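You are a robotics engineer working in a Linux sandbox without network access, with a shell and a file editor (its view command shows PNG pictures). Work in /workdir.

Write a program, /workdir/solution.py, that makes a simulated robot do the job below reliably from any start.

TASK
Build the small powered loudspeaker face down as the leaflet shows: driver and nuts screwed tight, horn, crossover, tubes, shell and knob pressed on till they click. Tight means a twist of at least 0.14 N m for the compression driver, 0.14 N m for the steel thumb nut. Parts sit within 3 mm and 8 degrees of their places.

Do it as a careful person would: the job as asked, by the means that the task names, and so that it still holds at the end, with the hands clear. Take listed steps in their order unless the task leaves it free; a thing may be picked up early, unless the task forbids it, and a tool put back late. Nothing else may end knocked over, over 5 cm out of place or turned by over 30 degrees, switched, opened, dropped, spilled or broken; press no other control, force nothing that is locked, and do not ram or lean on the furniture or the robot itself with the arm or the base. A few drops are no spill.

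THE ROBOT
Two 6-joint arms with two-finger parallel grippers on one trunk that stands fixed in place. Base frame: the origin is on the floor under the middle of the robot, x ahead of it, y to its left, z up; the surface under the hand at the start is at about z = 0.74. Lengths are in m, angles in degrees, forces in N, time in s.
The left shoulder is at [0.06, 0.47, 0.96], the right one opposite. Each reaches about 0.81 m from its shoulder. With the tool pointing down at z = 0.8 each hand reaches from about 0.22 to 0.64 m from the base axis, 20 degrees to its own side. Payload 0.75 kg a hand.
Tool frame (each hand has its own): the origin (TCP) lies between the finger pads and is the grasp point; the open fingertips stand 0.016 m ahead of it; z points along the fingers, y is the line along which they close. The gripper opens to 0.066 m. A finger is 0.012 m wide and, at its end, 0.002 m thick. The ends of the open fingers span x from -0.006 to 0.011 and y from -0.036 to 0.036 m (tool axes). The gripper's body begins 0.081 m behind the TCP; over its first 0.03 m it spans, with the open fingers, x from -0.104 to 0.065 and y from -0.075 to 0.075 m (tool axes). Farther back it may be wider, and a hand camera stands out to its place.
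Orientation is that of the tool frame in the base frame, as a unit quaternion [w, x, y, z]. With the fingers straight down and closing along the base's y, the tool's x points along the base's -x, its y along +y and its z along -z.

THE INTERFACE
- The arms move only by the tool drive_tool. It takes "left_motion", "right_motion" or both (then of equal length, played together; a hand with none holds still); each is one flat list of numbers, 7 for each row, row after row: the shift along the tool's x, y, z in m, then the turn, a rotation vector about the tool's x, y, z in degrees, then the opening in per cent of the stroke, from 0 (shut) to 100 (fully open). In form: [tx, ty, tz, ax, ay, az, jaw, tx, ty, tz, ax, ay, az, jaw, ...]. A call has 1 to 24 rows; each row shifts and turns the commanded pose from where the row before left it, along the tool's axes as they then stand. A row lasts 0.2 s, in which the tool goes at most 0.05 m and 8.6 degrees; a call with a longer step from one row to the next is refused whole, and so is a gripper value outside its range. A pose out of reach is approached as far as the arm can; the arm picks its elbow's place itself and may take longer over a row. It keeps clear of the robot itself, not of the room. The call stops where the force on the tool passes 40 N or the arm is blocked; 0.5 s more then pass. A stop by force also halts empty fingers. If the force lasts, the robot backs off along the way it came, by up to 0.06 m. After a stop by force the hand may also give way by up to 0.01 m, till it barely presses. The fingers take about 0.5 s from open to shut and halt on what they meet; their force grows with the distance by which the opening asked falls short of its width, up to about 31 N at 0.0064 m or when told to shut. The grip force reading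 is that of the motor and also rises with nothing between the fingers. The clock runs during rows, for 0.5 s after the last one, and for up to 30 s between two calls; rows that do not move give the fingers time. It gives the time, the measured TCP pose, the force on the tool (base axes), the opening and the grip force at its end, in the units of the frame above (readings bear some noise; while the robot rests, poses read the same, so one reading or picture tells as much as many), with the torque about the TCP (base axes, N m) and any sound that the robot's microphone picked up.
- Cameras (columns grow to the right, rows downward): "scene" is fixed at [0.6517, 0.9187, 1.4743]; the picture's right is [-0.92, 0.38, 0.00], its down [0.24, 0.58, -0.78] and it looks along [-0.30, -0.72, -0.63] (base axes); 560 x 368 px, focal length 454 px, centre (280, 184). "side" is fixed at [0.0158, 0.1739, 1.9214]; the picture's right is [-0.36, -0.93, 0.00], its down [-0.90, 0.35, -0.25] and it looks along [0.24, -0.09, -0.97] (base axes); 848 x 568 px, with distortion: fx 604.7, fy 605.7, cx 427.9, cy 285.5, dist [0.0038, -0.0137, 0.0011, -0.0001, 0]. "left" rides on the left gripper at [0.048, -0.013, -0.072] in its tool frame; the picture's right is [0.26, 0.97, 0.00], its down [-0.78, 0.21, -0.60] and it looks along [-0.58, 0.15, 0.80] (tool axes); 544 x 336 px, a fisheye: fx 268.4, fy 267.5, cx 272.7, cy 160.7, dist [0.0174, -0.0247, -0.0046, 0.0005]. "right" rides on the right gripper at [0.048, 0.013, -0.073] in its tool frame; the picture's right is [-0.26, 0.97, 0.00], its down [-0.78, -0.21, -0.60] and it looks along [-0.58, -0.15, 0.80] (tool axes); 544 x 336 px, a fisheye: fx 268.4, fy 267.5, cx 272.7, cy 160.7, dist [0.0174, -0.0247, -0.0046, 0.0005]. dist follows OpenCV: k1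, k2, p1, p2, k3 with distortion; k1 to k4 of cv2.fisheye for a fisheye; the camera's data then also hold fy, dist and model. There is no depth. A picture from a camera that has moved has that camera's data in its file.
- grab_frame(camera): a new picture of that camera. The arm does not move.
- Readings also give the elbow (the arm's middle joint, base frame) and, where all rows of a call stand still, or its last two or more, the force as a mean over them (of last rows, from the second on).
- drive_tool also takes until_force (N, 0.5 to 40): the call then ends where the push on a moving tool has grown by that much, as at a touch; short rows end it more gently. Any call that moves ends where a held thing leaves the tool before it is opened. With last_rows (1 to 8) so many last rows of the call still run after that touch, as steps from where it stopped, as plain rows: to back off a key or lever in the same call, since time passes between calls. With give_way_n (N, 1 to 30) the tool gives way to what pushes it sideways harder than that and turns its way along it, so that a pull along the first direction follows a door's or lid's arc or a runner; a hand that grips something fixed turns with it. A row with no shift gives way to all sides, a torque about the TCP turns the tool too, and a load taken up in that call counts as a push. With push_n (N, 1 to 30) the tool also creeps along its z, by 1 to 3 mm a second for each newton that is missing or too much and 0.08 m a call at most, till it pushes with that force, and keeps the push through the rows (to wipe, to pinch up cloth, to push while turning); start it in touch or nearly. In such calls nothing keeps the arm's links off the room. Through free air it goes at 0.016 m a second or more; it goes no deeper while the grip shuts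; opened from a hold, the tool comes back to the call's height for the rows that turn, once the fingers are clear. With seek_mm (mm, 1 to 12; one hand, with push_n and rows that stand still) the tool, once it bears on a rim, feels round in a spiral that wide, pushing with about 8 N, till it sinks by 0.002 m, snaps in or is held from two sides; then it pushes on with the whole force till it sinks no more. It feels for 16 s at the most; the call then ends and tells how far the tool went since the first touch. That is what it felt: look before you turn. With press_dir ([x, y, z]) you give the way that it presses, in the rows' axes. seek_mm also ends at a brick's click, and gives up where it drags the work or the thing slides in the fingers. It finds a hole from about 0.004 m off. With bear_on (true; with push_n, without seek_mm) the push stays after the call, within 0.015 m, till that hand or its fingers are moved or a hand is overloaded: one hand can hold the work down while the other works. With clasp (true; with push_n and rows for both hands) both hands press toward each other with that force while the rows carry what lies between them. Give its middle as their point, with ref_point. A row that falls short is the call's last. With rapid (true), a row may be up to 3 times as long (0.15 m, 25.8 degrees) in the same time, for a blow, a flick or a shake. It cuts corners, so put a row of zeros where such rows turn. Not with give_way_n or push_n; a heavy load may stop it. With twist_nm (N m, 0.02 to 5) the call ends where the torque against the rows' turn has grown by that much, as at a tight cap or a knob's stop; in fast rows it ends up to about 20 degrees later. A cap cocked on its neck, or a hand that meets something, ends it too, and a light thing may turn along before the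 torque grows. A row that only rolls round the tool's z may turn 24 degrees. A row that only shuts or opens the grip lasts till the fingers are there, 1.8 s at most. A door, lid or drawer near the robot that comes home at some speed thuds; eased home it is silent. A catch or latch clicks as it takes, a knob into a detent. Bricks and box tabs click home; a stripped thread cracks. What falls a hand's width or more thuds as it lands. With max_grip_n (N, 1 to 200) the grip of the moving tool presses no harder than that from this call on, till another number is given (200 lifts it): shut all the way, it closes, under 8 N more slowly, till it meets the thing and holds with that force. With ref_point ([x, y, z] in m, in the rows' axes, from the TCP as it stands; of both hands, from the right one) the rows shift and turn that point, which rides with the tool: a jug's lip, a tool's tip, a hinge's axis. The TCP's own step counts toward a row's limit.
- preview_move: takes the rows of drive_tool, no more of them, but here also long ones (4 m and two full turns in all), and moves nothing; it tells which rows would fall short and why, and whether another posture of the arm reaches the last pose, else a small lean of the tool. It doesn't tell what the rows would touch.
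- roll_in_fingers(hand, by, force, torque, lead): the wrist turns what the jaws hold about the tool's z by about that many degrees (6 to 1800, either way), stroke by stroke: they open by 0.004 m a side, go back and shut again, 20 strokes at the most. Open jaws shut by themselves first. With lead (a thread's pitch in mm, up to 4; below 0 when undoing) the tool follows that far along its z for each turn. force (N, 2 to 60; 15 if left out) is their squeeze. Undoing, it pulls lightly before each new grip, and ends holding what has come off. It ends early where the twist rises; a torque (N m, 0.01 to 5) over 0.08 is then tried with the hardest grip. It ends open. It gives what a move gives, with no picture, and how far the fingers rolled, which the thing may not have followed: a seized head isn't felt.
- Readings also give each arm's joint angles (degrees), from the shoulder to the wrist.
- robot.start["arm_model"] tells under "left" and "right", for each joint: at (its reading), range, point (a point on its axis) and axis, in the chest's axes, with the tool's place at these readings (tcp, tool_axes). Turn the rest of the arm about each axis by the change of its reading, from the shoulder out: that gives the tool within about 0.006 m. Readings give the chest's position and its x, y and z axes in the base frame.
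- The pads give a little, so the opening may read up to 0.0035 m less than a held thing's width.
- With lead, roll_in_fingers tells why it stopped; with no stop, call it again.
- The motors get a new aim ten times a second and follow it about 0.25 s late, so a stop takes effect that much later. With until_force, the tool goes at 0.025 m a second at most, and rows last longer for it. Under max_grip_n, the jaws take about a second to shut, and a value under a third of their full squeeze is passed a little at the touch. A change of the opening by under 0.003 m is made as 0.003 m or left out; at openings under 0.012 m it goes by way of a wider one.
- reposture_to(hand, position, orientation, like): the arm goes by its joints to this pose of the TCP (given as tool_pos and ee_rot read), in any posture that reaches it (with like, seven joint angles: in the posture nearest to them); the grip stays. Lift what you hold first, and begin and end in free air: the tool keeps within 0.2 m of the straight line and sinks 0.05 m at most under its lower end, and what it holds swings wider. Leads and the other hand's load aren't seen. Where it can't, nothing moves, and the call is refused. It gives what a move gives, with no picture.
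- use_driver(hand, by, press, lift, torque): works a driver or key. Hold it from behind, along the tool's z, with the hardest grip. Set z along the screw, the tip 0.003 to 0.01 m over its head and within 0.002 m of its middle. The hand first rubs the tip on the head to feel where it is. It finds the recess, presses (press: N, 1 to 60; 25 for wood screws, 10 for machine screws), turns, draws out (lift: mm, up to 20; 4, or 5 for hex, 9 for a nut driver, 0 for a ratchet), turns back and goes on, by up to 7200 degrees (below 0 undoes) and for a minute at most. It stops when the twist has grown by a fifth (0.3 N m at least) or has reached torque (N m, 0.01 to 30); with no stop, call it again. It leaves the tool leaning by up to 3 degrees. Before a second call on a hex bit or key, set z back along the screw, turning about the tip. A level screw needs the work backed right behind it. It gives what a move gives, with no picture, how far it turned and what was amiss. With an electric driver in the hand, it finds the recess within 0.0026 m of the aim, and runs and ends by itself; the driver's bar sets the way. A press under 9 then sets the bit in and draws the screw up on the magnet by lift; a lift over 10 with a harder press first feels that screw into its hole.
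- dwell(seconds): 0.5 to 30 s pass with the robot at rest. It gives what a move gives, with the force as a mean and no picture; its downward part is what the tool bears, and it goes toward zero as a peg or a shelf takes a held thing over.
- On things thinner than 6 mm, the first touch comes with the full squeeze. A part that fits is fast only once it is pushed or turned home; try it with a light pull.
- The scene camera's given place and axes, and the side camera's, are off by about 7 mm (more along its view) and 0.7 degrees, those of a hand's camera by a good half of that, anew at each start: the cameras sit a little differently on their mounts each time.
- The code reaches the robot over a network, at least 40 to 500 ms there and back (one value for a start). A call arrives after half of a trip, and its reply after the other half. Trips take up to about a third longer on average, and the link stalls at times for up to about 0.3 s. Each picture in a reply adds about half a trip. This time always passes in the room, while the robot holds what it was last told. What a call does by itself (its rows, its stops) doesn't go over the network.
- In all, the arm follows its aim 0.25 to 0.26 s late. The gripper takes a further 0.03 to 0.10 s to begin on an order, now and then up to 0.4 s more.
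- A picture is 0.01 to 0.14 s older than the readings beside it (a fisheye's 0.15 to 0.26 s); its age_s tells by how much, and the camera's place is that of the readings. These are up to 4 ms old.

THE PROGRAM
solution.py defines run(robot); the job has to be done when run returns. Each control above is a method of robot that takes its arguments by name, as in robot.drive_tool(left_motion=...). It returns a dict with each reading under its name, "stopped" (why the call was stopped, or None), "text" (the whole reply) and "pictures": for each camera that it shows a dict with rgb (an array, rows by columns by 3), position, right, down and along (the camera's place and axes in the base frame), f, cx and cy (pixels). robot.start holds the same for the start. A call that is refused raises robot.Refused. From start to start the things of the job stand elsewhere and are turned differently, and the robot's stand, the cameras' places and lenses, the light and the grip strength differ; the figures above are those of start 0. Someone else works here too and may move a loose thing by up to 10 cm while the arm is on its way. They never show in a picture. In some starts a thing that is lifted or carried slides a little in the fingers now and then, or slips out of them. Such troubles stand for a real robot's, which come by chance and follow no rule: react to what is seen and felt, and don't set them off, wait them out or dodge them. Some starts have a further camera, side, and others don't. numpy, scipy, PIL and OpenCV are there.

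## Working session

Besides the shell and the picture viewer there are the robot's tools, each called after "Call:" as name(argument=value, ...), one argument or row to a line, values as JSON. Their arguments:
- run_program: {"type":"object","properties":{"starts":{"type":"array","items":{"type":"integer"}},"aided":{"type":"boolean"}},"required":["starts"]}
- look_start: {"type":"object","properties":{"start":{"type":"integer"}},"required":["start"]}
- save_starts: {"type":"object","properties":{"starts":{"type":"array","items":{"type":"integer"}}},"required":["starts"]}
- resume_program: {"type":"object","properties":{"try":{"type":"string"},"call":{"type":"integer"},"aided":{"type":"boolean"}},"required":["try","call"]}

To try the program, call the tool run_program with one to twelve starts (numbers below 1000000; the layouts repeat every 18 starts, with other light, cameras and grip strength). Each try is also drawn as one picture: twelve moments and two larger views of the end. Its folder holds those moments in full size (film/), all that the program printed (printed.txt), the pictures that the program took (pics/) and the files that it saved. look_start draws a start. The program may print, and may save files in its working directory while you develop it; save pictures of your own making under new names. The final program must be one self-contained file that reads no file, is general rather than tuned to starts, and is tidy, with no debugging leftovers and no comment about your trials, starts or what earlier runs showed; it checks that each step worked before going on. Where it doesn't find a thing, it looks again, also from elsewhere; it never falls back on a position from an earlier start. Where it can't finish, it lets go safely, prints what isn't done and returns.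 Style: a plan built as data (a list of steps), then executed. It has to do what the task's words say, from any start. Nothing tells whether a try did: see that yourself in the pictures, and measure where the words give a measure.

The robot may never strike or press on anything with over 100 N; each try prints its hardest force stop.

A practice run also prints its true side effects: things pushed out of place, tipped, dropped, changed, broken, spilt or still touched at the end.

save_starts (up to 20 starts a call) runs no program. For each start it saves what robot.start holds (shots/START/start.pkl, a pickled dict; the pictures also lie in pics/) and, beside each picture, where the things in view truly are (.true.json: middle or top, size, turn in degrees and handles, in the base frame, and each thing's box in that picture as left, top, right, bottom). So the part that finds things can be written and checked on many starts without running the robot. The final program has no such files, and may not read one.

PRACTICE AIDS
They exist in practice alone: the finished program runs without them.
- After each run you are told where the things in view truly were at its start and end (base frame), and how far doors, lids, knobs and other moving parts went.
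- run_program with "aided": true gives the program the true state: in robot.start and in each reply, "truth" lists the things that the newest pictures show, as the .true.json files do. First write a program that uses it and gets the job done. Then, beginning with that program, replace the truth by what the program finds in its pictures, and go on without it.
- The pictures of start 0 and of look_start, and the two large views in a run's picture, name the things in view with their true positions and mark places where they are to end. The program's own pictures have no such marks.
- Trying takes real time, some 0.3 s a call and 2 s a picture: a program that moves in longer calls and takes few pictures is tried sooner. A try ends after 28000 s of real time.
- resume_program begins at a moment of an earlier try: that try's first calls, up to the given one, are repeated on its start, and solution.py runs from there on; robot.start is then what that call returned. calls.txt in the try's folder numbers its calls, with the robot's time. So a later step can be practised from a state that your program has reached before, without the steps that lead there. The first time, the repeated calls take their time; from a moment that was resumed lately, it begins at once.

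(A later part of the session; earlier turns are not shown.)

```bash
cd /workdir; cat src/i_room.py src/j_planner.py
```

```text
# ---------------------------------------------------------------- room

CELL = 2 * MM
CORNER, CELLS = np.array([-0.1, -0.9]), (560, 900)
STAND_FRONT, STAND_TOP, TALL = 0.18, 0.833, 0.99
HAND_BODY = Shape().box("finger", -19.5, 0, 169, 150, -140, -81).cone("finger", 0, 0, 45, -240, -140)
HAND_CAMERA = Shape().box("finger", 0, 0, 30, 30, -30, 1)


def cells_of(points):
    index = np.rint((points[..., :2] - CORNER) / CELL).astype(int)
    return np.clip(index[..., 0], 0, CELLS[0] - 1), np.clip(index[..., 1], 0, CELLS[1] - 1)


def disc(radius):
    return cv2.getStructuringElement(cv2.MORPH_ELLIPSE, (2 * round(radius / CELL) + 1,) * 2)


def hand_cloud(arm, opening):
    """Points on the hand in the tool frame."""
    finger = FINGER.skin(4 * MM) + (0, opening / 2, 0)
    body = HAND_BODY.skin(10 * MM)
    body = body[(body[:, 2] > -0.082) | (np.hypot(body[:, 0], body[:, 1]) > 0.04)]
    return np.vstack([finger, finger * (1, -1, 1), body, apply(arm.mount, HAND_CAMERA.skin(6 * MM))])


class Relief:
    """Heights of things over the table, seen from above."""

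    def __init__(self, bodies, ground=None):
        self.heights = np.full(CELLS, TABLE, np.float32) if ground is None else ground.copy()
        for shape, place in bodies:
            points = apply(place, shape.skin(1.9 * MM))
            np.maximum.at(self.heights, cells_of(points), points[:, 2].astype(np.float32))
        self.grown = {}

    def clearance(self, places, cloud, margin):
        """Least height of a cloud of points, at each of the places, over all within the margin beside it."""
        if margin not in self.grown:
            self.grown[margin] = cv2.dilate(self.heights, disc(margin))
        places = np.reshape(places, (-1, 4, 4))
        result = np.zeros(len(places))
        for first in range(0, len(places), 64):
            points = apply_all(places[first:first + 64], cloud)
            result[first:first + 64] = (points[..., 2] - self.grown[margin][cells_of(points)]).min(1)
        return result

    def crowding(self, places, cloud):
        """A cost for coming near things; infinite for touching them."""
        places = np.reshape(places, (-1, 4, 4))
        cost, near = np.zeros(len(places)), np.arange(len(places))
        for margin, price in ((12 * MM, 1.0), (8 * MM, 3.0), (4 * MM, np.inf)):
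            near = near[self.clearance(places[near], cloud, margin) < 2.5 * MM]
            cost[near] = price
        return cost


class Room:
    """Where the table top is, and how high all is that is no part of the job."""

    def __init__(self, things):
        self.things = things
        self.top, self.ground = np.zeros(CELLS, bool), np.full(CELLS, TALL, np.float32)

    def furnish(self, top, heights):
        self.top, self.ground = top, heights.astype(np.float32)
        self.ground[:round((STAND_FRONT - CORNER[0]) / CELL)] = STAND_TOP

    def relief(self, but=None, ghosts=()):
        """The relief without one thing, and with bodies that are yet to come."""
        return Relief([*((t.shape, t.pose()) for t in self.things if but not in (t, t.root())), *ghosts], self.ground)

    def free(self, relief):
        """Distance of each cell from all that is not bare table."""
        bare = self.top & (cv2.dilate(relief.heights, disc(CELL)) < TABLE + MM)
        return cv2.distanceTransform(bare.astype(np.uint8), cv2.DIST_L2, 5) * CELL
# ---------------------------------------------------------------- planning

ROUND = 24
STEEPEST = 51
STOPOVER = 4.0
TURNING_SPARE = 8 * MM
FINGERTIPS = np.array([3.5, 0, 16]) * MM
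HAND_CORNERS = np.array([(-104, 0, -81), (60, 0, -63), (75, 0, -83), (-1.6, 0, 11), (8.5, 0, 11)]) * MM


@dataclass(frozen=True)
class Handling:
    """How a part is held, in kg, mm and degrees: at which points, how far down the fingers, and from where.

    It looks the same after so many turns. With a length its ends look the same, too; keyed, they differ in use.
    """
    mass: float
    width: float
    points: tuple
    depth: float
    turns: int
    azimuths: tuple = (0,)
    tilt: int = 48
    slant: float = 0.0
    length: float = 0.0
    keyed: bool = False

    def opening(self, spare=18 * MM):
        return min(self.width * MM + spare, STROKE)

    @cached_property
    def ends(self):
        return [np.eye(4)] + [pose((0, 0, self.length * MM), about("y", 180))] * (self.length > 0)

    @cached_property
    def grips(self):
        """Tool poses in the part's frame, apart from its symmetries."""
        return np.array([end @ pose(np.array(point) * MM, about("z", azimuth) @ about("x", self.slant))
                         @ pose(rotation=about("y", tilt) @ DOWN) @ pose((-2.5 * MM, 0, -self.depth * MM))
                         for end in self.ends[:1 + self.keyed] for point in self.points for azimuth in self.azimuths
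                         for tilt in range(-self.tilt, self.tilt + 1, 8)])

    @cached_property
    def symmetries(self):
        return np.array([end @ flat_pose(0, 0, 0, 360 * i / self.turns)
                         for end in self.ends[:2 - self.keyed] for i in range(self.turns)])


HANDLING = {
    "woofer": Handling(0.55, 54, ((0, 0, 45),), 6, 4, tuple(range(0, 90, 15))),
    "nut": Handling(0.03, 21, ((0, 0, 17),), 9, ROUND, tilt=136),
    "crossover": Handling(0.05, 25, ((0, 0, 14),), 9, 2, (45, 60, 75, 90, 105, 120, 135)),
    "horn": Handling(0.06, 30, ((0, 0, 30),), 9, 2, tuple(range(0, 180, 15))),
    "driver": Handling(0.2, 52, ((0, 0, 17),), 8, ROUND, tilt=136),
    "tube": Handling(0.01, 26, ((0, 0, 40),), 9, ROUND, tilt=104, length=55),
    "shell": Handling(0.4, 45, ((5, 72, 84), (5, -72, 84)), 4, 1, (0, 180)),
    "amplifier": Handling(0.25, 44, ((-18, 0, 26),), 9, 1, (90, 270)),
    "knob": Handling(0.01, 22, ((0, 0, 11),), 10, ROUND, tilt=136),
    "baffle": Handling(0.0, 5, tuple((x, y, 24) for x in (-20, 10) for y in (-86.7, 86.7)), 13.5, 1, (0, 180)),
}
# Holds that only serve to slide a part out of an awkward place.
MAKESHIFT = {
    "tube": Handling(0.0, 54, ((0, 0, 27.5),), 13, ROUND, (0,), 0, 90, 55),
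    "amplifier": Handling(0.0, 46, ((-18, 0, 26),), 9, 1, (68, 79, 101, 112, 248, 259, 281, 292)),
    "shell": Handling(0.0, 12, ((171.5, 0, 62),), 9, 1, (90, 270)),
}


@dataclass
class Leg:
    """One carry: twin is a symmetry of the thing, in whose frame the tool takes it at grip and brings it to goal."""
    arm: Arm
    thing: Thing
    handling: Handling
    twin: np.ndarray
    grip: np.ndarray
    goal: np.ndarray
    cost: float
    last: bool = True


def cheapest(legs):
    return min(legs, key=lambda leg: leg.cost, default=None)


def stands(place):
    return abs(place[2, 2]) > 0.7


def level(place):
    """A round thing's pose, turned about its axis so that y is level if it lies."""
    return place if stands(place) else place @ flat_pose(0, 0, 0, np.degrees(np.arctan2(place[2, 1], place[2, 0])))


def resting(shape, tilt):
    """The pose of a shape that is tipped by so many degrees and set on the origin."""
    corners = shape.corners @ about("y", tilt).T
    return pose((-(corners[:, 0].min() + corners[:, 0].max()) / 2, 0, -corners[:, 2].min()), about("y", tilt))


def upright_grip(thing, yaw):
    point = apply(thing.pose(), np.array(thing.handling.points[0]) * MM)
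    return backed(pose(point, about("z", yaw) @ DOWN), (thing.handling.depth - 2) * MM)


def outline_of(thing):
    """Points round the thing as it is seen from above when it rests, in its own frame."""
    if thing.handling.turns == ROUND or not stands(thing.pose()):
        return thing.shape.corners
    hull = np.pad(cv2.convexHull(thing.shape.corners[:, :2].astype(np.float32))[:, 0], ((0, 0), (0, 1)))
    return np.vstack([along_line(a, b, 0.015)[:, :3] for a, b in zip(hull, np.roll(hull, 1, 0))] + [hull])


def slid(place, shifts):
    """A pose after each of some shifts in x, y and degrees about its own upright."""
    places = np.tile(place, (len(shifts), 1, 1))
    places[:, :3, :3] = Rotation.from_euler("z", shifts[:, 2:], degrees=True).as_matrix() @ place[:3, :3]
    places[:, :2, 3] += shifts[:, :2]
    return places


def gap_to(thing, places, points):
    """Least level distance of some points from an oblong thing at each of the places."""
    local = (points[:, :2] - places[:, None, :2, 3]) @ places[:, :2, :2]
    return np.linalg.norm(np.maximum(np.abs(local) - thing.shape.corners[:, :2].max(0), 0), axis=-1).min(1)


def grid_of(*ranges):
    return np.array(list(itertools.product(*ranges)), float)


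class Planner:
    """Chooses arms, grips and places on the table."""

    def __init__(self, arms, room):
        self.arms, self.room, self.chance = arms, room, np.random.default_rng(0)

    @staticmethod
    def strain(arm, tools, rise=0.0, load=0.0):
        """Cost of working at tool poses, with room to go up from them; with a rise, of joining parts there."""
        upward, cost = tools[..., 2, :3], np.full(tools.shape[:-2], np.inf)
        able = (upward[..., 2] < -np.cos(np.radians(STEEPEST))) & (np.abs(upward[..., 1]) < 0.25)
        able &= (upward @ HAND_CORNERS.T).min(-1) + tools[..., 2, 3] > TABLE + 6 * MM
        tools, upward = tools[able], upward[able]
        cost[able] = np.max([arm.kinematics.strain(lifted(tools, up), load) for up in (0, rise + 0.015)], 0)
        cost[able] += 25 * np.abs(upward[:, 1]) + 4 * (rise > 0) * upward[:, 0] ** 2
        return cost

    def holds(self, arm, handling, places, rise=0.0):
        """Least cost of each grip on a part at each of the places, whatever is around."""
        twins = np.array_split(places[:, None, None] @ handling.symmetries[:, None], len(places) // 100 + 1)
        return np.vstack([self.strain(arm, some @ handling.grips, rise, handling.mass).min(1) for some in twins])

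    def choices(self, arm, handling, place, relief, wanted=True, rise=0.0):
        """For each wanted grip, the least cost of it on a part at a place, and the symmetric place that gives it."""
        places = place @ handling.symmetries
        tools = places[:, None] @ handling.grips
        cost = np.where(wanted, self.strain(arm, tools, rise, handling.mass), np.inf)
        able, cloud = np.isfinite(cost), hand_cloud(arm, handling.opening())
        cost[able] += np.max([relief.crowding(backed(tools[able], back), cloud) for back in (0, 0.02, 0.05)], 0)
        cost[able] += self.chance.uniform(0, 0.2, able.sum())
        return cost.min(0), places[cost.argmin(0)]

    def takes(self, thing, handling, relief):
        """For each arm the cost of each grip on the thing where it is, and the symmetry that goes with it."""
        own, result = Relief([(t.shape, t.pose()) for t in self.room.things if thing in (t, t.root())]), {}
        here = level(thing.pose()) if handling.turns == ROUND else thing.pose()
        for arm in self.arms:
            cost, places = self.choices(arm, handling, here, relief)
            cost[own.clearance(places @ handling.grips, hand_cloud(arm, handling.opening()), 2 * MM) < 0.4 * MM] = np.inf
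            result[arm] = cost, inverse(thing.pose()) @ places
        return result

    def legs(self, thing, handling, takes, goal, relief, rise=0.0):
        """The best carry to a goal for each arm that has one."""
        for arm, (cost, twins) in takes.items():
            more, places = self.choices(arm, handling, goal, relief, np.isfinite(cost), rise)
            i = np.argmin(cost + more)
            if np.isfinite(more[i]):
                yield Leg(arm, thing, handling, twins[i], handling.grips[i], places[i], cost[i] + more[i])

    def spots(self, thing, relief):
        """Some poses in which the thing may rest on the table, with a cost for being cramped or far."""
        handling, free, upward = thing.handling, self.room.free(relief), thing.pose()[2, 2]
        grid = grid_of(np.arange(0.22, 0.7, 0.015), np.arange(-0.63, 0.64, 0.015))
        grid = grid[free[cells_of(grid)] > 0.03]
        rests = [flat_pose(0, 0, 0, yaw) for yaw in np.arange(0, 360 / handling.turns, 15)]
        if handling.turns == ROUND and (upward < 0.7 or handling.length):
            rests = 4 * rests + [flat_pose(0, 0, 0, yaw) @ resting(thing.shape, 90) for yaw in range(0, 360, 20)]
        pairs = self.chance.permutation(len(grid) * len(rests))[:12000]
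        places, outline = np.array(rests)[pairs % len(rests)], outline_of(thing)
        places[:, :3, 3] += np.c_[grid[pairs // len(rests)], np.full(len(pairs), TABLE)]
        room = free[cells_of(apply_all(places, np.vstack([outline, outline / 2])))].min(1)
        places, room = places[room > 0.015][:900], room[room > 0.015][:900]
        far = np.linalg.norm(places[:, :2, 3] - thing.pose()[:2, 3], axis=1)
        return places, (np.maximum(0.04 - room, 0) / 0.015) ** 2 + 2 * far

    def route(self, thing, goal, rise, ghosts=()):
        """The first carry on the best way to a goal, which may lead over places on the table.

        With ghosts the thing is only put aside for now, where it can be taken when these bodies have come.
        """
        handling, relief, aside = thing.handling, self.room.relief(thing), bool(ghosts)
        takes = self.takes(thing, handling, relief)
        found = [] if aside else list(self.legs(thing, handling, takes, goal, relief, rise))
        if min((leg.cost for leg in found), default=np.inf) < 7 + 4 * (handling.length > 0):
            return cheapest(found)
        then = self.room.relief(thing, ghosts) if aside else relief
        places, price = self.spots(thing, then)
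        if not len(places):
            return cheapest(found)
        holds = {arm: self.holds(arm, handling, places) for arm in self.arms}
        onward = {arm: self.holds(arm, handling, goal[None], rise)[0] if aside
                  else self.choices(arm, handling, goal, relief, rise=rise)[0] for arm in self.arms}
        for _ in range(3):
            later = np.min([(holds[arm] + onward[arm]).min(1) for arm in self.arms], 0) + price + STOPOVER
            onward = {arm: np.vstack([onward[arm], holds[arm] + later[:, None]]).min(0) for arm in self.arms}
        total = np.min([(holds[arm] + takes[arm][0]).min(1) for arm in self.arms], 0)
        total += np.minimum(later, price + 60 if aside else np.inf)
        for i in np.argsort(total)[:60]:
            if total[i] >= min((leg.cost - 1 for leg in found), default=np.inf):
                break
            for leg in self.legs(thing, handling, takes, places[i], relief):
                rest = min((self.choices(arm, handling, places[i], then)[0] + onward[arm]).min() for arm in self.arms)
                leg.cost, leg.last = leg.cost + min(rest, 60) + price[i] + STOPOVER, False
                found.append(leg)
        return cheapest(found)

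    def slide(self, thing):
        """A short way over the table, by a makeshift hold, to where the thing can be taken properly."""
        handling, relief = MAKESHIFT.get(thing.kind, replace(thing.handling, mass=0)), self.room.relief(thing)
        takes, free, outline = self.takes(thing, handling, relief), self.room.free(relief), outline_of(thing)
        shifts = grid_of(*[np.arange(-0.09, 0.091, 0.015)] * 2, (-40, -20, 0, 20, 40))
        room = [free[cells_of(apply_all(slid(thing.pose(), share * shifts), outline))].min(1) for share in (0, 0.3, 0.65, 1)]
        places = slid(thing.pose(), shifts)
        cost = np.min([self.holds(arm, thing.handling, places).min(1) for arm in self.arms], 0)
        cost += 15 * np.hypot(*shifts[:, :2].T) + np.maximum(0.05 - room[-1], 0) / 0.01
        cost[np.min(room, 0) < np.minimum(room[0], 0.012)] = np.inf
        for i in np.argsort(cost)[:min(80, np.isfinite(cost).sum())]:
            if min(self.choices(arm, thing.handling, level(places[i]), relief)[0].min() for arm in self.arms) < 8:
                leg = self.slide_to(thing, handling, takes, places[i], relief)
                if leg:
                    return leg
        return None

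    def slide_to(self, thing, handling, takes, goal, relief):
        """The best way to slide a thing to a goal without turning it over."""
        legs = []
        for arm, (cost, twins) in takes.items():
            tools, able = goal @ twins @ handling.grips, np.isfinite(cost)
            cost = cost + self.strain(arm, tools)
            cost[able] += relief.crowding(tools[able], hand_cloud(arm, handling.opening()))
            i = np.argmin(cost)
            if np.isfinite(cost[i]):
                legs.append(Leg(arm, thing, handling, twins[i], handling.grips[i], goal @ twins[i], cost[i]))
        return cheapest(legs)

    def tow(self, baffle, goal):
        """The best way to slide the baffle to a goal, by its rim or by a stout part on it."""
        legs, relief = [], self.room.relief(baffle)
        for thing in [t for t in self.room.things if t is baffle or t.root() is baffle and t.handling.mass > 0.2]:
            for handling in (replace(thing.handling, mass=0), *[MAKESHIFT[k] for k in MAKESHIFT if k == thing.kind]):
                local = inverse(baffle.pose()) @ thing.pose()
                leg = self.slide_to(thing, handling, self.takes(thing, handling, self.room.relief(thing)), goal @ local,
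                                    relief)
                if leg:
                    legs.append(replace(leg, thing=baffle, twin=np.eye(4), grip=local @ leg.twin @ leg.grip, goal=goal))
        return cheapest(legs)

    def set_down(self, arm):
        """The best place on the table for what the arm holds."""
        thing, relief = arm.held, self.room.relief(arm.held)
        places, price = self.spots(thing, relief)
        places = (places[:, None] @ thing.handling.symmetries).reshape(-1, 4, 4)
        tools = places @ inverse(thing.local())
        cost = self.strain(arm, tools, 0, arm.load) + price.repeat(len(thing.handling.symmetries))
        best = np.argsort(cost)[:200]
        cost = cost[best] + relief.crowding(tools[best], hand_cloud(arm, thing.handling.opening()))
        if not np.isfinite(cost).any():
            raise Trouble(f"there is no place to set the {thing.kind} down")
        return places[best[np.argmin(cost)]]

    def share_out(self, steps, baffle, ghosts=()):
        """For each step the loose thing that suits it, if there is one, and the cost of bringing it in one carry."""
        result = {}
        for kind in dict.fromkeys(step.kind for step in steps):
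            loose = [thing for thing in self.room.things if thing.kind == kind and not thing.parent]
            wanted = [step for step in steps if step.kind == kind][:len(loose)]
            cost = np.zeros((len(wanted), len(loose)))
            for j, thing in enumerate(loose):
                takes = self.takes(thing, thing.handling, self.room.relief(thing, ghosts))
                for i, step in enumerate(wanted):
                    site = (baffle @ step.nominal())[None]
                    cost[i, j] = min(20, *((takes[arm][0] + self.holds(arm, thing.handling, site, step.rise * MM)).min()
                                           for arm in self.arms))
            result.update({wanted[i]: (loose[j], cost[i, j]) for i, j in zip(*linear_sum_assignment(cost))})
        return result

    def upright(self, points):
        """Least cost of a tool that points straight down at each point, with room above it."""
        tools = np.tile(pose(rotation=DOWN), (len(points), 1, 1))
        tools[:, :3, 3] = points + 0.02 * UP
        stretch = np.min([arm.kinematics.stretch(tools) for arm in self.arms], 0)
        return np.where(stretch < REACH - 4 * MM, (np.maximum(stretch - 0.565, 0) / 0.015) ** 2, np.inf)

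    def effort(self, places, steps):
        """How awkward the steps are with the baffle at each of some places."""
        cost = np.zeros(len(places))
        for step in sorted(steps, key=lambda step: not step.thread):
            able, handling = np.flatnonzero(np.isfinite(cost)), HANDLING[step.kind]
            sites = places[able] @ step.nominal()
            if step.thread:
                cost[able] += 0.6 * self.upright(sites[:, :3, 3] + 0.025 * UP)
            elif handling.mass > 0.1:
                for thing in [t for t in self.room.things if t.kind == step.kind]:
                    arm = min(self.arms, key=lambda a: norm(a.kinematics.shoulder - thing.pose()[:3, 3]))
                    cost[able] += 0.6 * self.holds(arm, handling, sites, step.rise * MM).min(1)
        return cost

    def station(self, baffle, steps, stuck, cramped=None):
        """The best place for the baffle from which the steps can be done, and the things in its way.

        It stays off the things that are stuck, and well off one that is cramped.
        """
        here, outline = baffle.pose(), outline_of(baffle)
        shifts = grid_of(np.arange(-0.264, 0.1, 0.012), np.arange(-0.195, 0.2, 0.015), np.arange(-40, 41, 10))
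        places = slid(here, shifts)
        inside = cv2.distanceTransform(self.room.top.astype(np.uint8), cv2.DIST_L2, 5) * CELL
        core = inside[cells_of(apply_all(places, outline * (0.85, 0.72, 0)))].min(1)
        able = (core > 0) & (self.room.ground[cells_of(apply_all(places, outline * (1.2, 1.25, 0)))].max(1) < TABLE + MM)
        cost = 8 * np.hypot(*shifts[:, :2].T) + np.abs(shifts[:, 2]) / 30 + np.maximum(0.035 - core, 0) / 0.012
        cost[able] += self.effort(places[able], steps)
        able &= np.isfinite(cost)
        shifts, places, cost, blocked = shifts[able], places[able], cost[able], {}
        for thing in [t for t in self.room.things if t.root() is not baffle and able.any()]:
            points = apply(thing.pose(), outline_of(thing))
            gaps = [gap_to(baffle, slid(here, share * shifts), points) for share in (0, 0.3, 0.65, 1)]
            blocked[thing] = np.min(gaps[1:], 0) < np.minimum(0.012, gaps[0] - 3 * MM)
            size = thing.shape.size
            cost += (thing is cramped) * np.maximum(0.08 - gaps[-1], 0) / 0.004
            cost += np.where(blocked[thing], np.inf if thing in stuck else 0.5 + 20 * size,
                             np.maximum(0.3 * size - 0.05 - gaps[-1], 0) / 0.015)
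        if np.isfinite(cost).any():
            best = np.argmin(cost)
            return places[best], [thing for thing in blocked if blocked[thing][best]]
        if len(steps) == 1:
            raise Trouble("there is no place for the baffle within reach")
        return self.station(baffle, steps[:-1], stuck, cramped)

    def viewpoint(self, arm, point, distance, unlike=()):
        """A tool pose from which the camera sees a point from about this distance, and not along the given lines."""
        seat = arm.camera_seat()
        sight = seat[:3, :3] @ unit((0, -0.27, 1))
        turns = [about("z", azimuth) @ about("y", tilt) @ DOWN for azimuth in range(0, 360, 15) for tilt in range(-40, 41, 10)]
        tools = np.array([pose(point - r @ (seat[:3, 3] + distance * sight), r) for r in turns])
        lines = tools[:, :3, :3] @ sight
        cost = arm.kinematics.strain(tools) + 8 * (lines[:, 2] + 1) + 3 * (tools[:, 0, 0] + 1)
        cost += np.degrees(np.abs(arm.kinematics.solve(tools) - arm.q)).max(1) / 60
        for line in unlike:
            cost += 6 * np.exp(-np.square(np.linalg.norm(lines - line, axis=1) / 0.4))
        able = np.flatnonzero(np.isfinite(cost))
        cost[able[self.room.relief().clearance(tools[able], hand_cloud(arm, STROKE), 20 * MM) < 0.02]] = np.inf
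        return tools[np.argmin(cost)], cost.min()

    def stroke(self, thing):
        """The arm that can roll furthest round an upright thing, the yaw at which it begins, and how far it gets."""
        relief, best = self.room.relief(but=thing), (None, 0.0, 0.0)
        yaws = np.arange(0, 360, 10.0)
        tools = np.array([upright_grip(thing, yaw) for yaw in yaws])
        for arm in self.arms:
            order = np.argsort(arm.kinematics.solve(tools)[:, 5])
            free = np.isfinite(arm.kinematics.strain(lifted(tools, 0.012)))
            free &= np.isfinite(relief.crowding(tools, hand_cloud(arm, thing.handling.opening(TURNING_SPARE))))
            for is_free, run in itertools.groupby(order, key=lambda i: free[i]):
                run = list(run)
                span = 10.0 * (len(run) - 1) - arm.kinematics.stretch(tools[0])
                if is_free and span > best[2]:
                    best = arm, yaws[run[0]], span
        return best

    def poke(self, arm, point, rim):
        """The best pose of the shut fingers with their tips on a circle round a point, and its cost."""
        tools = np.array([pose(point, about("z", azimuth)) @ pose((side * rim, 0, 0), about("y", tilt) @ DOWN)
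                          @ pose(-FINGERTIPS) for azimuth, tilt, side in grid_of(range(0, 360, 15), range(-24, 25, 8), SIDES)])
        cost = self.strain(arm, tools, 0.01)
        cost += self.room.relief().crowding(lifted(tools, 0.022), hand_cloud(arm, 0.0))
        return tools[np.argmin(cost)], cost.min()
```

```bash
cd /workdir; cat src/k_plan.py src/l_mover.py
```

```text
# ---------------------------------------------------------------- the plan

@dataclass(frozen=True)
class Thread:
    """A screwed joint: the twist asked for in N m, its length in mm and about how many turns that takes."""
    twist: float
    length: float
    turns: float


@dataclass(frozen=True)
class Click:
    """A pressed joint: it is pushed in the grip if that can do it, else with the fingertips round these points."""
    points: tuple
    rim: float = 0.0
    in_grip: bool = True


@dataclass(frozen=True)
class Step:
    """A part goes to a site on another part, in mm; it first meets that part when it is rise above the site."""
    name: str
    kind: str
    base: str
    site: tuple
    rise: float
    thread: Thread = None
    click: Click = None

    def local(self):
        return pose(np.array(self.site) * MM)

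    def nominal(self):
        """The site in the baffle's frame."""
        below = [step for step in PLAN if step.kind == self.base]
        return below[0].nominal() @ self.local() if below else self.local()


NUT_THREAD = Thread(twist=0.14, length=5.3, turns=6.2)
TUBE_CLICK = Click(((0, 0, 55),), rim=12)
PLAN = [
    Step("woofer", "woofer", "baffle", (-68, 0, 20), 18),
    Step("first woofer nut", "nut", "baffle", (-118, -50, 24), 14, NUT_THREAD),
    Step("second woofer nut", "nut", "baffle", (-18, 50, 24), 14, NUT_THREAD),
    Step("crossover", "crossover", "baffle", (24, 0, 25.2), 8.3, click=Click(((0, 0, 20),))),
    Step("horn", "horn", "baffle", (88, 0, 20), 7, click=Click(((0, 0, 45),), rim=10)),
    Step("compression driver", "driver", "horn", (0, 0, 36), 9, Thread(twist=0.14, length=4, turns=3)),
    Step("first port tube", "tube", "baffle", (100, 64, 20), 7, click=TUBE_CLICK),
    Step("second port tube", "tube", "baffle", (100, -64, 20), 7, click=TUBE_CLICK),
    Step("rear shell", "shell", "baffle", (0, 0, 20), 8, click=Click(((-72, 20, 93), (72, -20, 93)), in_grip=False)),
    Step("amplifier plate", "amplifier", "shell", (0, 0, 82), 17),
    Step("first plate nut", "nut", "shell", (-77, 0, 97), 13, NUT_THREAD),
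    Step("second plate nut", "nut", "shell", (77, 0, 97), 13, NUT_THREAD),
    Step("volume knob", "knob", "amplifier", (36.3, 26.3, 16.3), 9.5, click=Click(((0, 0, 17),))),
]
# ---------------------------------------------------------------- getting about

ON_TABLE = spread_of((2, 2, 0.2), (0.1, 0.1, 2))
JUST_FOUND = spread_of((3, 3, 0.2), (0.1, 0.1, 3))
CONVINCING, FURTHEST = 1.1, 0.78
SURVEY = ((0.55, 0.05), (0.3, 0.03), (0.3, 0.28), (0.36, 0.52), (0.58, 0.55), (0.58, 0.3))


class Mover:
    """Moves the hands through the room, one at a time, and looks with them."""

    def __init__(self, robot):
        self.belief, self.things = Belief(), []
        self.arms = [Arm(robot, self.belief, hand) for hand in ("left", "right")]
        self.eyes, self.room = Eyes(robot, self.belief, self.things), Room(self.things)
        self.planner = Planner(self.arms, self.room)

    def go(self, arm, *tools, stride=0.04):
        reply = arm.move(*tools, stride=stride, rest=2)
        if arm.has_lost():
            raise Trouble(f"the {arm.held.kind} slipped out of the fingers")
        if reply["stopped"]:
            raise Trouble(f"the arm was stopped: {reply['stopped']}")
        if arm.is_wound():
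            arm.unwind(self.home(arm))
            raise Trouble("the forearm rolled over")

    def rise(self, arm, height, stride=0.015):
        self.go(arm, arm.kinematics.within(lifted(arm.pose(), height)), stride=stride)

    def fly(self, arm, tool):
        """Goes up, over and down to a pose, as low as the things on the way allow."""
        cloud, relief = hand_cloud(arm, max(arm.opening, arm.jaw / 100 * STROKE)), self.room.relief(arm.held)
        if arm.held:
            cloud = np.vstack([cloud, apply(arm.held.local(), arm.held.shape.skin(10 * MM))])
        ends = arm.pose(), tool
        for height in min(end[2, 3] for end in ends) + np.arange(0, 0.36, 0.015):
            above = [arm.kinematics.within(lifted(end, max(height - end[2, 3], 0))) for end in ends]
            start = arm.joints_for(above[0])
            way = [arm.pose(q=q) for q in (start, *arm.path_to(above[1], start, 0.02))]
            if relief.clearance(way, cloud, 20 * MM).min() > 18 * MM:
                corners = [corner for corner, end in zip(above, ends) if corner[2, 3] > end[2, 3] + 2 * MM]
                return self.go(arm, *corners, tool)
        raise Trouble("there is no free way for the hand")

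    @staticmethod
    def home(arm):
        return pose(arm.kinematics.shoulder + (0.27, -0.03 * arm.side, 0.08), DOWN)

    def park(self, arm):
        if arm.miss(self.home(arm))[0] > 0.06:
            self.fly(arm, self.home(arm))

    def travel(self, arm, tool):
        for other in self.arms:
            if other is not arm:
                self.park(other)
        self.fly(arm, tool)

    def view(self, point, distance, arms=None, unlike=()):
        """Looks at a point with the arm that is best placed for it, otherwise than in some earlier pictures."""
        lines = [unit(point - picture.pose[:3, 3]) for picture in unlike]
        options = [(*self.planner.viewpoint(arm, point, distance, lines), arm) for arm in arms or self.arms]
        tool, cost, arm = min(options, key=lambda option: option[1])
        if not np.isfinite(cost):
            return []
        arm.aim_jaws(STROKE)
        self.travel(arm, tool)
        return [self.eyes.look(arm)]

    def view_round(self, point, distances, arms=None):
        pictures = []
        for distance in distances:
            pictures += self.view(point, distance, arms, pictures)
        return pictures

    def scan(self, distance, shift=0.0):
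        return [picture for arm in self.arms for x, y in SURVEY
                for picture in self.view(np.array([x + shift, arm.side * (y + shift), TABLE]), distance, [arm])]


# ---------------------------------------------------------------- keeping track

def rests_of(thing, fallen):
    """The ways in which a thing may rest, each with its distinct yaws."""
    handling = thing.handling
    rests = [(np.eye(4), [0] if handling.turns == ROUND else range(0, 360 // handling.turns, 5))]
    if handling.length or handling.turns == ROUND and fallen:
        rests.append((resting(thing.shape, 90), range(0, 180 if handling.length else 360, 12)))
    if handling.turns == ROUND and fallen and not handling.length:
        rests.append((resting(thing.shape, 180), [0]))
    return rests


def is_as_before(thing, place):
    """Whether a place is turned about as the thing was when last seen, if it has been."""
    change = thing.pose()[:3, :3].T @ place[:3, :3]
    return thing.pose()[2, 3] > 0.5 and change[2, 2] > 0.7 and (thing.handling.turns > 1 or change[0, 0] > 0.5)


class Scout(Mover):
    """Finds the parts, and finds them again when they are not where they were."""

    def __init__(self, robot):
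        super().__init__(robot)
        self.missing = [Thing(self.belief, kind, HANDLING[kind]) for kind in ("baffle", *(step.kind for step in PLAN))]
        self.baffle, self.start = self.missing[0], robot.start

    def part(self, kind):
        for thing in self.things:
            if thing.kind == kind:
                return thing
        raise Trouble(f"the {kind} is not to be seen")

    def strike_off(self, root):
        for thing in [thing for thing in self.things if thing.root() is root]:
            self.things.remove(thing)
            self.missing.append(thing)

    def enter(self, root, place, spread):
        root.put(None, place, spread)
        root.handling = HANDLING[root.kind]
        for thing in [thing for thing in self.missing if thing.root() is root]:
            self.missing.remove(thing)
            self.things.append(thing)
        log('found', root.kind, fmt(place))

    def find_baffle(self, pictures):
        """Finds the baffle in single pictures, which needs no good knowledge of the arms."""
        bodies, rest = [(self.baffle.shape, np.eye(4))], (np.eye(4), range(0, 360, 9))
        guesses = [(*guess, picture) for picture in pictures for guess in Survey([picture], []).guesses(bodies, rest)[:1]]
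        guesses.sort(key=lambda guess: -guess[0])
        before = self.belief.state()
        for _, place, first in guesses[:4]:
            self.enter(self.baffle, place, spread_of((30, 30, 0.2), (0.1, 0.1, 6)))
            best = sorted((guess[2] for guess in guesses), key=lambda picture: picture is not first)
            self.eyes.review(best)
            if all(any(p.arm is arm and p.shows(self.baffle) > GOOD_MATCH for p in best) for arm in self.arms):
                self.eyes.review([picture for picture in pictures if picture not in best])
                return
            self.strike_off(self.baffle)
            self.belief.restore(before)

    def candidates(self, survey, root, fallen, count):
        """Poses in which the survey shows a missing thing, the most convincing first."""
        bodies = [(t.shape, inverse(root.pose()) @ t.pose()) for t in self.missing if t.root() is root]
        heights, guesses = Relief([(thing.shape, thing.pose()) for thing in self.things]).heights, []
        floors = cv2.morphologyEx(heights, cv2.MORPH_CLOSE, disc(0.012))[cells_of(PLOTS)] - TABLE
        for floor in (0, 0.02, 0.095) if fallen and root.shape.size < 0.3 else (0,):
            allowed = (np.abs(floors - floor) < (0.008 if root.shape.size < 0.1 else 0.03)) & (PLOTS[..., 0] < FURTHEST)
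            guesses += [guess for rest in rests_of(root, fallen) for guess in survey.guesses(bodies, rest, floor, allowed)]
        guesses.sort(key=lambda guess: -guess[0])
        results = []
        for _, place in [guess for guess in guesses[:count + 3] if guess[0] > 0.75 * guesses[0][0]]:
            support, place = survey.confirm(bodies, place)
            for yaw in (0, 180)[:1 + (root.handling.turns == 1)] if support > 0.25 else ():
                support, twin = survey.confirm(bodies, place @ flat_pose(0, 0, 0, yaw))
                results.append((support + survey.score(bodies, twin) + 0.12 * is_as_before(root, twin), twin))
                log('  candidate', root.kind, round(results[-1][0] - support, 2), round(support, 2), fmt(twin))
        return [place for merit, place in sorted(results, key=lambda result: -result[0]) if merit > CONVINCING]

    def find_missing(self, pictures, fallen=False, least=0.0):
        """Looks in some pictures for the missing things that have at least some size."""
        roots = sorted((t for t in self.missing if not t.parent and t.shape.size > least), key=lambda t: -t.shape.size)
        survey = Survey(pictures, self.things) if roots else None
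        for kind in dict.fromkeys(root.kind for root in roots):
            wanted, taken = [root for root in roots if root.kind == kind], []
            for place in self.candidates(survey, wanted[0], fallen, len(wanted)):
                corners = apply(place, SHAPES[kind].corners)
                if wanted and all(norm(corners.mean(0) - other) > 0.02 for other in taken):
                    taken.append(corners.mean(0))
                    self.enter(wanted.pop(), place, JUST_FOUND if corners[:, 2].min() < TABLE + 0.01 else spread_of(3, 6))

    def weed(self, pictures):
        """Strikes off the things that the pictures should show and do not."""
        for root in [thing for thing in self.things if not thing.parent]:
            shown = sorted(picture.shows(root) for picture in pictures if picture.shows(root) >= 0)
            if shown and np.mean(shown[-2:]) < 0.42:
                log('struck off', root.kind, shown)
                self.strike_off(root)

    def take_over(self):
        """Finds the table, the parts and the errors of the arms."""
        pictures = [self.eyes.snap(arm, self.start) for arm in self.arms]
        for picture in pictures:
            self.eyes.find_seat(picture.arm, picture)
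        self.eyes.review(pictures)
        for attempt, (distance, shift) in enumerate(((0.39, 0), (0.29, 0.02), (0.37, 0.05), (0.33, -0.04))):
            latest = self.scan(distance, shift)
            self.weed(latest)
            pictures += latest
            if self.baffle in self.missing:
                self.find_baffle(pictures)
            if self.baffle in self.things and self.missing:
                self.find_missing(pictures, least=0.07)
                self.belief.relax()
                self.eyes.review(pictures)
                self.find_missing(pictures, attempt > 1)
            if self.baffle in self.things:
                Survey(pictures, self.things).chart(self.room)
            if attempt and not self.missing:
                break
        for arm in self.arms:
            self.view_round(self.part("baffle").pose()[:3, 3] + (-0.05, 0.1 * arm.side, 0), (0.24, 0.2), [arm])

    def take_stock(self, point):
        """Looks round a point, and further off if that does not show all that has moved or is missing."""
        pictures = self.view_round(point, (0.28, 0.24, 0.22))
        for distance, shift in ((0, 0), (0.33, 0), (0.27, 0.04)):
            if distance:
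                pictures += self.scan(distance, shift)
            self.weed(pictures)
            if self.missing:
                known = list(self.things)
                self.find_missing(pictures, True)
                for thing in [thing for thing in self.things if thing not in known and not thing.parent]:
                    for picture in pictures:
                        picture.seen = {t: edges for t, edges in picture.seen.items() if t.root() is not thing}
                    pictures += self.view_round(thing.pose()[:3, 3], (0.22, 0.2))
            if not self.missing:
                return
```

```bash
cd /workdir; cat src/m_worker.py
```

```text
# ---------------------------------------------------------------- moving parts

SWEPT = Shape().box("wood", 0, 0, 300, 220, 0, 5)
AFTER_SLIDING = spread_of((6, 6, 0.2), (0.1, 0.1, 4))


def ghosts_of(steps, baffle):
    return [(SHAPES[step.kind], baffle @ step.nominal()) for step in steps]


class Porter(Scout):
    """Takes things, carries them over the table and slides them."""

    def __init__(self, robot):
        super().__init__(robot)
        self.focus, self.doubted = np.array([0.4, 0, TABLE]), set()

    def check(self, arm, thing):
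        """Looks, and gives up if the thing is not where it should be; twice in a row it is not doubted."""
        shown = self.eyes.look(arm).shows(thing.root())
        if 0 <= shown < POOR_MATCH and thing not in self.doubted:
            self.doubted.add(thing)
            raise Trouble(f"the {thing.kind} is not where it was")

    def reach_for(self, arm, thing, grip_of, opening):
        """Brings the open fingers round a thing, looking on the way."""
        self.focus = thing.pose()[:3, 3]
        arm.aim_jaws(opening)
        self.travel(arm, backed(grip_of(), 0.07))
        self.check(arm, thing)
        self.go(arm, backed(grip_of(), 0.03), stride=0.02)
        self.check(arm, thing)
        self.go(arm, backed(grip_of(), 0.012), grip_of(), stride=0.012)
        arm.settle(grip_of(), 1.5 * MM, 2)
        self.doubted.discard(thing)

    def take(self, leg):
        arm, thing, handling = leg.arm, leg.thing, leg.handling
        thing.anchor = thing.anchor @ leg.twin
        self.reach_for(arm, thing, lambda: thing.pose() @ leg.grip, handling.opening())
        arm.grip(0)
        if abs(arm.opening - handling.width * MM) > 6 * MM:
            raise Trouble(f"the fingers did not close on the {thing.kind}")
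        pad = np.array([2.5, 0, handling.depth]) * MM
        anchor = inverse(leg.grip)
        anchor[:3, 3] += (apply(inverse(arm.pose()) @ thing.pose() @ leg.grip, pad) - pad) * (1, 0, 1)
        thing.put(arm, anchor, spread_of((1, 0.5, 1), (1.2, 1.5, 1.2)), pad)
        arm.hold(thing, handling.mass)

    @staticmethod
    def hover(arm, goal, height):
        return lifted(goal, height) @ inverse(arm.held.local())

    @staticmethod
    def let_go(arm, parent, anchor, spread):
        arm.held.put(parent, anchor, spread)
        arm.hold(None)
        arm.grip(arm.opening + 13 * MM)

    def withdraw(self, arm):
        self.go(arm, arm.kinematics.within(backed(arm.pose(), 0.045)), stride=0.015)
        return self.eyes.look(arm)

    def lay(self, arm, goal):
        self.travel(arm, self.hover(arm, goal, 0.03))
        self.eyes.look(arm)
        self.go(arm, self.hover(arm, goal, 4 * MM), stride=0.012)
        arm.press(2)
        self.let_go(arm, None, pose((*arm.held.pose()[:2, 3], goal[2, 3]), goal[:3, :3]), ON_TABLE)
        self.withdraw(arm)

    def carry(self, leg):
        self.take(leg)
        self.rise(leg.arm, 0.03)
        self.eyes.look(leg.arm)
        if not leg.last:
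            self.lay(leg.arm, leg.goal)

    def drag(self, leg):
        self.take(leg)
        self.go(leg.arm, leg.goal @ leg.grip, stride=0.008)
        self.let_go(leg.arm, None, pose((*leg.thing.pose()[:2, 3], leg.goal[2, 3]), leg.goal[:3, :3]), AFTER_SLIDING)
        self.focus = leg.goal[:3, 3]
        if self.withdraw(leg.arm).shows(leg.thing) < GOOD_MATCH:
            self.take_stock(self.focus)

    def put_aside(self, thing, step, baffle, ghosts):
        leg = self.planner.route(thing, baffle @ step.nominal(), step.rise * MM, ghosts)
        if leg:
            self.carry(leg)
        return bool(leg)

    def clear_way(self, steps, cramped):
        """Chooses where the baffle is to go and puts aside what is in its way; gives the shift to that place."""
        baffle, stuck = self.part("baffle"), [cramped]
        while True:
            goal, in_way = self.planner.station(baffle, steps, stuck, cramped)
            shift = np.r_[(goal - baffle.pose())[:2, 3], wrap(yaw_of(goal) - yaw_of(baffle.pose()))]
            swept = [(SWEPT, place) for place in slid(baffle.pose(), np.outer(np.linspace(0, 1, 5), shift))]
            uses = {thing: step for step, (thing, _) in self.planner.share_out(steps, goal).items()}
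            for thing in sorted(in_way, key=lambda t: -t.shape.size):
                step = uses.get(thing)
                if not step or not self.put_aside(thing, step, goal, swept + ghosts_of(steps[:steps.index(step)], goal)):
                    stuck.append(thing)
                    break
            else:
                return shift

    def restation(self, steps, cramped=None):
        """Slides the baffle, in stages if need be, to where the arms can do all that is left."""
        for _ in range(3):
            shift = self.clear_way(steps, cramped)
            if norm(shift[:2]) < 0.005 and abs(shift[2]) < 5:
                return
            for share in (1, 0.7, 0.4):
                leg = self.planner.tow(self.baffle, slid(self.baffle.pose(), share * shift[None])[0])
                if leg:
                    break
            else:
                raise Trouble("the baffle is out of reach")
            self.drag(leg)
            if share == 1:
                return

    def make_ready(self, steps):
        """Moves those later parts that could not be brought any more once this step is done."""
        baffle = self.baffle.pose()
        ghosts, later = ghosts_of(steps[:1], baffle), [step for step in steps[1:] if HANDLING[step.kind].mass < 0.1]
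        for step, (thing, cost) in self.planner.share_out(later, baffle, ghosts).items():
            if cost > 10:
                self.put_aside(thing, step, baffle, ghosts)

    def unblock(self, thing, steps):
        """Makes a way for a part that cannot be brought as things stand."""
        step, baffle = steps[0], self.baffle.pose()
        site = (baffle @ step.nominal())[None]
        if all(np.isinf(self.planner.holds(arm, thing.handling, site, step.rise * MM)).all() for arm in self.arms):
            return self.restation(steps)
        leg = self.planner.slide(thing)
        if leg:
            return self.drag(leg)
        others = [(norm((other.pose() - thing.pose())[:2, 3]) - other.shape.size / 2, later, other)
                  for later, (other, _) in self.planner.share_out(steps, baffle).items() if other is not thing]
        for distance, later, other in sorted(others, key=lambda entry: entry[0]):
            if distance < 0.08 and self.put_aside(other, later, baffle, [(SWEPT, flat_pose(*thing.pose()[:2, 3], TABLE))]):
                return None
        if gap_to(self.baffle, baffle[None], apply(thing.pose(), outline_of(thing)))[0] > 0.06:
            raise Trouble(f"there is no way to bring the {thing.kind}")
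        return self.restation(steps, thing)


# ---------------------------------------------------------------- joining parts

SEATED = spread_of(0.4, 0.4)
PUSHES = (8, 5, 4, 4, 4, 3, 3)
TRIES, PROOFS = 8, 3


@dataclass
class Progress:
    """How far a part has been screwed: degrees turned, short strokes yet to make, and how many of them met a stop."""
    turned: float = 0.0
    careful: int = 0
    proofs: int = 0


def misfit(thing, goal):
    """How far the underside of a part is from a goal, sideways and upward."""
    points = np.zeros((1, 3)) if thing.handling.turns == ROUND else outline_of(thing) * 0.7
    away = apply(thing.pose(), points) - apply(goal, points)
    return np.linalg.norm(away[:, :2], axis=1).max(), away[:, 2].mean()


class Fitter(Porter):
    """Carries out the steps of the plan."""

    def __init__(self, robot):
        super().__init__(robot)
        self.placed, self.sites, self.progress, self.done, self.clicks_before = {}, {}, {}, [], 0

    def clicks(self):
        return sum(arm.clicks for arm in self.arms)

    def align(self, arm, base, site, rise):
        """Brings the held part just over its site."""
        if norm((arm.held.pose() - base.pose() @ site)[:2, 3]) > 0.015:
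            self.travel(arm, self.hover(arm, base.pose() @ site, rise + 0.03))
            self.check(arm, base)
        for attempt in range(4):
            self.go(arm, self.hover(arm, base.pose() @ site, rise + 0.012), stride=0.012)
            self.check(arm, arm.held)
            self.go(arm, self.hover(arm, base.pose() @ site, rise + 0.002), stride=0.005)
            self.eyes.look(arm)
            log('  aligned?', rel(base.pose() @ site, arm.held.pose()))
            if misfit(arm.held, base.pose() @ site)[0] < (1.1 + 0.3 * attempt) * MM:
                break

    def push(self, arm):
        """Bears down harder and harder till there is a click or the fingers slide."""
        clicks, height = self.clicks(), None
        for force in PUSHES:
            reply = arm.bear_down(force)
            height = height or arm.pose()[2, 3]
            log('  pushed', arm.pushing, round(1e3 * (arm.pose()[2, 3] - height), 1))
            if self.clicks() > clicks or reply["stopped"] or arm.pose()[2, 3] < height - 4.5 * MM:
                break
        arm.ease()

    def seat(self, arm, step, site):
        """Lowers the held part on to its site and lets go of it there."""
        base, thing, stays = self.part(step.base), arm.held, step.thread.length * MM if step.thread else 0
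        for _ in range(6):
            self.align(arm, base, site, step.rise * MM)
            self.go(arm, self.hover(arm, base.pose() @ site, max((step.rise - 8) * MM, stays)), stride=0.003)
            arm.bear_down(2)
            self.baffle.may_slide(1.5, 0.7)
            thing.loosen(0.7, 3)
            self.eyes.look(arm)
            arm.ease()
            log('  entered?', rel(base.pose() @ site, thing.pose()))
            sideways, height = misfit(thing, base.pose() @ site)
            if height < (step.rise - 3) * MM and sideways < 4.5 * MM:
                break
            self.rise(arm, 0.012, 0.004)
            self.baffle.may_slide(1.5, 0.7)
            self.eyes.look(arm)
        else:
            raise Trouble(f"the {step.kind} does not go in")
        self.go(arm, self.hover(arm, base.pose() @ site, stays), stride=0.003)
        if step.click and step.click.in_grip:
            self.push(arm)
        else:
            arm.bear_down(3)
            arm.ease()
        self.baffle.may_slide(1.5, 0.7)
        self.placed[step], self.sites[step], self.progress[step] = thing, site, Progress()
        self.let_go(arm, base, lifted(site, stays), spread_of((1, 1, 2), (1.5, 1.5, 1)))
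        self.withdraw(arm)

    def bring(self, steps):
        step = steps[0]
        if step.kind == "shell":
            self.make_ready(steps)
        share = self.planner.share_out([later for later in steps if later.kind == step.kind], self.part("baffle").pose())
        if step not in share:
            raise Trouble(f"a {step.kind} is missing")
        thing = share[step][0]
        for _ in range(6):
            base = self.part(step.base).pose()
            if thing not in self.things:
                raise Trouble(f"the {step.kind} is not to be seen")
            leg = self.planner.route(thing, base @ step.local(), step.rise * MM)
            if not leg:
                self.unblock(thing, steps)
                continue
            self.carry(leg)
            if leg.last:
                self.focus = leg.goal[:3, 3]
                return self.seat(leg.arm, step, inverse(base) @ leg.goal)
        raise Trouble(f"the {step.kind} does not get to its site")

    def inspect(self, step, lowest, highest):
        """Makes sure that a part is on its site, within these heights; if it is not, it counts as loose again."""
        thing = self.placed[step]
        self.focus = thing.pose()[:3, 3]
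        pictures = [arm.picture for arm in self.arms if arm.picture.fresh]
        for _ in range(3):
            shown = max((picture.shows(thing, alone=True) for picture in pictures), default=-1)
            sideways, height = misfit(thing, thing.parent.pose() @ self.sites[step])
            log('  inspect', round(shown, 2), rel(thing.parent.pose() @ self.sites[step], thing.pose()))
            if shown > 0.4 and sideways < 3 * MM and lowest * MM < height < highest * MM:
                return
            thing.loosen(2, 2)
            pictures += self.view(self.focus, 0.18, unlike=pictures)
        self.take_back(step)
        raise Trouble(f"the {step.kind} is not on its site")

    def take_back(self, step):
        thing = self.placed.pop(step)
        thing.put(None, thing.pose(), spread_of(2, 3))

    def press_on(self, step):
        """Presses a part that stands on its site with the fingertips till it clicks."""
        thing, clicks = self.placed[step], self.clicks()
        for point in step.click.points:
            point = apply(thing.pose(), np.array(point) * MM)
            tool, cost, arm = min(((*self.planner.poke(arm, point, step.click.rim * MM), arm) for arm in self.arms),
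                                  key=lambda option: option[1])
            if np.isfinite(cost) and self.clicks() == clicks:
                tool = inverse(thing.pose()) @ tool
                arm.aim_jaws(0)
                self.travel(arm, lifted(thing.pose() @ tool, 0.03))
                self.eyes.look(arm)
                self.go(arm, lifted(thing.pose() @ tool, 8 * MM), stride=0.01)
                self.go(arm, thing.pose() @ tool, stride=0.004)
                self.push(arm)
                self.baffle.may_slide(1.5, 0.7)
                self.rise(arm, 0.04)
                arm.grip(STROKE)
                self.eyes.look(arm)

    def regrip(self, arm, thing, grip_of, force):
        """Shuts the fingers on an upright round part again; if it has got away, they come from above."""
        self.baffle.may_slide(1, 0.5)
        self.eyes.look(arm)
        if norm((arm.pose() - grip_of())[:2, 3]) > 4.5 * MM:
            self.rise(arm, 0.03, 0.008)
            self.reach_for(arm, thing, grip_of, arm.opening)
        arm.settle(grip_of(), 1.2 * MM, 3)
        arm.grip(0, force)
        if abs(arm.opening - thing.handling.width * MM) > 5 * MM:
            raise Trouble(f"the fingers did not close on the {thing.kind}")

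    def screw(self, step):
        """Turns a part down in quick strokes with a light grip, then tight in short ones with the full grip."""
        thing, thread, progress = self.placed[step], step.thread, self.progress[step]
        arm, yaw, span = self.planner.stroke(thing)
        if span < 50:
            self.restation(PLAN[PLAN.index(step):])
            raise Trouble(f"the hand has no room to turn the {thing.kind}")
        opening = thing.handling.opening(TURNING_SPARE)
        self.reach_for(arm, thing, lambda: upright_grip(thing, yaw), opening)
        while True:
            if progress.turned > 360 * thread.turns + 900:
                self.progress[step] = Progress()
                raise Trouble(f"the {thing.kind} does not get tight")
            if progress.careful:
                self.regrip(arm, thing, lambda: upright_grip(thing, yaw) @ pose((-2.5 * MM, 0, 0)), 200)
                reply, rolled = arm.roll(24, 2, twist_nm=1.5 * thread.twist)
                tight = "torque" in (reply["stopped"] or "") or reply[arm.hand + "_moment"][2] > 1.35 * thread.twist
                progress.proofs += tight
                progress.careful = 4 if tight else progress.careful - 1
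            else:
                self.regrip(arm, thing, lambda: upright_grip(thing, yaw), 17)
                reply, rolled = arm.roll(span, 16, twist_nm=0.09)
                seated = reply["stopped"] or progress.turned + rolled > 360 * thread.turns + 250
                progress.careful, progress.proofs = 4 * bool(seated), 0
            progress.turned += rolled
            sunk = min(rolled / 360 / thread.turns * thread.length * MM, thing.local()[2, 3] - step.site[2] * MM)
            thing.anchor = lifted(thing.anchor, -sunk)
            thing.loosen((0, 0, 0.5), 0)
            log('  rolled', round(rolled), progress, rel(self.sites[step], thing.local()))
            arm.grip(opening)
            if progress.proofs == PROOFS:
                return self.withdraw(arm)
            arm.roll(-rolled, 23, rest=2)

    def fit(self, steps):
        """Does the first of the steps, or what is left of it."""
        step = steps[0]
        if step not in self.placed:
            self.clicks_before = self.clicks()
            self.bring(steps)
        thing = self.placed[step]
        if step.thread and self.progress[step].proofs < PROOFS:
            if self.progress[step].turned < 360:
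                self.inspect(step, -2, step.thread.length + 3)
            self.screw(step)
        if step.click and self.clicks() == self.clicks_before:
            self.inspect(step, -2, 4)
            self.press_on(step)
            if self.clicks() == self.clicks_before:
                self.take_back(step)
                if thing.handling.length:
                    thing.anchor = thing.anchor @ thing.handling.ends[1]
                    thing.handling = replace(thing.handling, keyed=True)
                raise Trouble(f"the {step.kind} does not click")
        if not step.click and not step.thread:
            self.inspect(step, -2, 2)
        thing.put(thing.parent, self.sites[step], SEATED)
        self.done.append(step)

    def release(self):
        """Gets both hands empty and up in the air."""
        for arm in self.arms:
            arm.ease()
            if arm.has_lost():
                thing = arm.held
                self.focus = np.r_[thing.pose()[:2, 3], TABLE]
                thing.put(None, thing.pose(), ON_TABLE)
                arm.hold(None)
                self.strike_off(thing)
            elif arm.held and not arm.load:
                self.let_go(arm, None, arm.held.pose(), AFTER_SLIDING)
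            elif arm.held:
                self.rise(arm, 0.03)
                self.eyes.look(arm)
                self.lay(arm, self.planner.set_down(arm))
                self.focus = np.r_[arm.pose()[:2, 3], TABLE]
            if arm.pose()[2, 3] < 0.92:
                if arm.jaw == 0:
                    arm.grip(arm.opening + 13 * MM)
                self.go(arm, arm.kinematics.within(backed(arm.pose(), 0.03)), stride=0.015)
                self.rise(arm, max(0.92 - arm.pose()[2, 3], 0.01), 0.03)

    def persist(self, action, steps):
        """Tries an action till it works, taking stock after each failure."""
        for attempt in range(TRIES):
            try:
                if attempt:
                    self.release()
                    self.take_stock(self.focus)
                return action(steps)
            except Trouble as trouble:
                print(f"{steps[0].name}: {trouble}")
                log('TROUBLE', steps[0].name, trouble)
        raise Trouble(f"the {steps[0].name} could not be fitted")


def run(robot):
    fitter = Fitter(robot)
    try:
        fitter.take_over()
        fitter.persist(fitter.restation, PLAN)
        for index in range(len(PLAN)):
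            fitter.persist(fitter.fit, PLAN[index:])
    except (Trouble, robot.Refused) as trouble:
        print(f"Giving up: {trouble}")
    try:
        fitter.release()
        for arm in fitter.arms:
            fitter.park(arm)
    except (Trouble, robot.Refused) as trouble:
        print(f"The hands could not be cleared: {trouble}")
    left = [step.name for step in PLAN if step not in fitter.done]
    print("Not done: " + ", ".join(left) if left else "The loudspeaker is built.")
```

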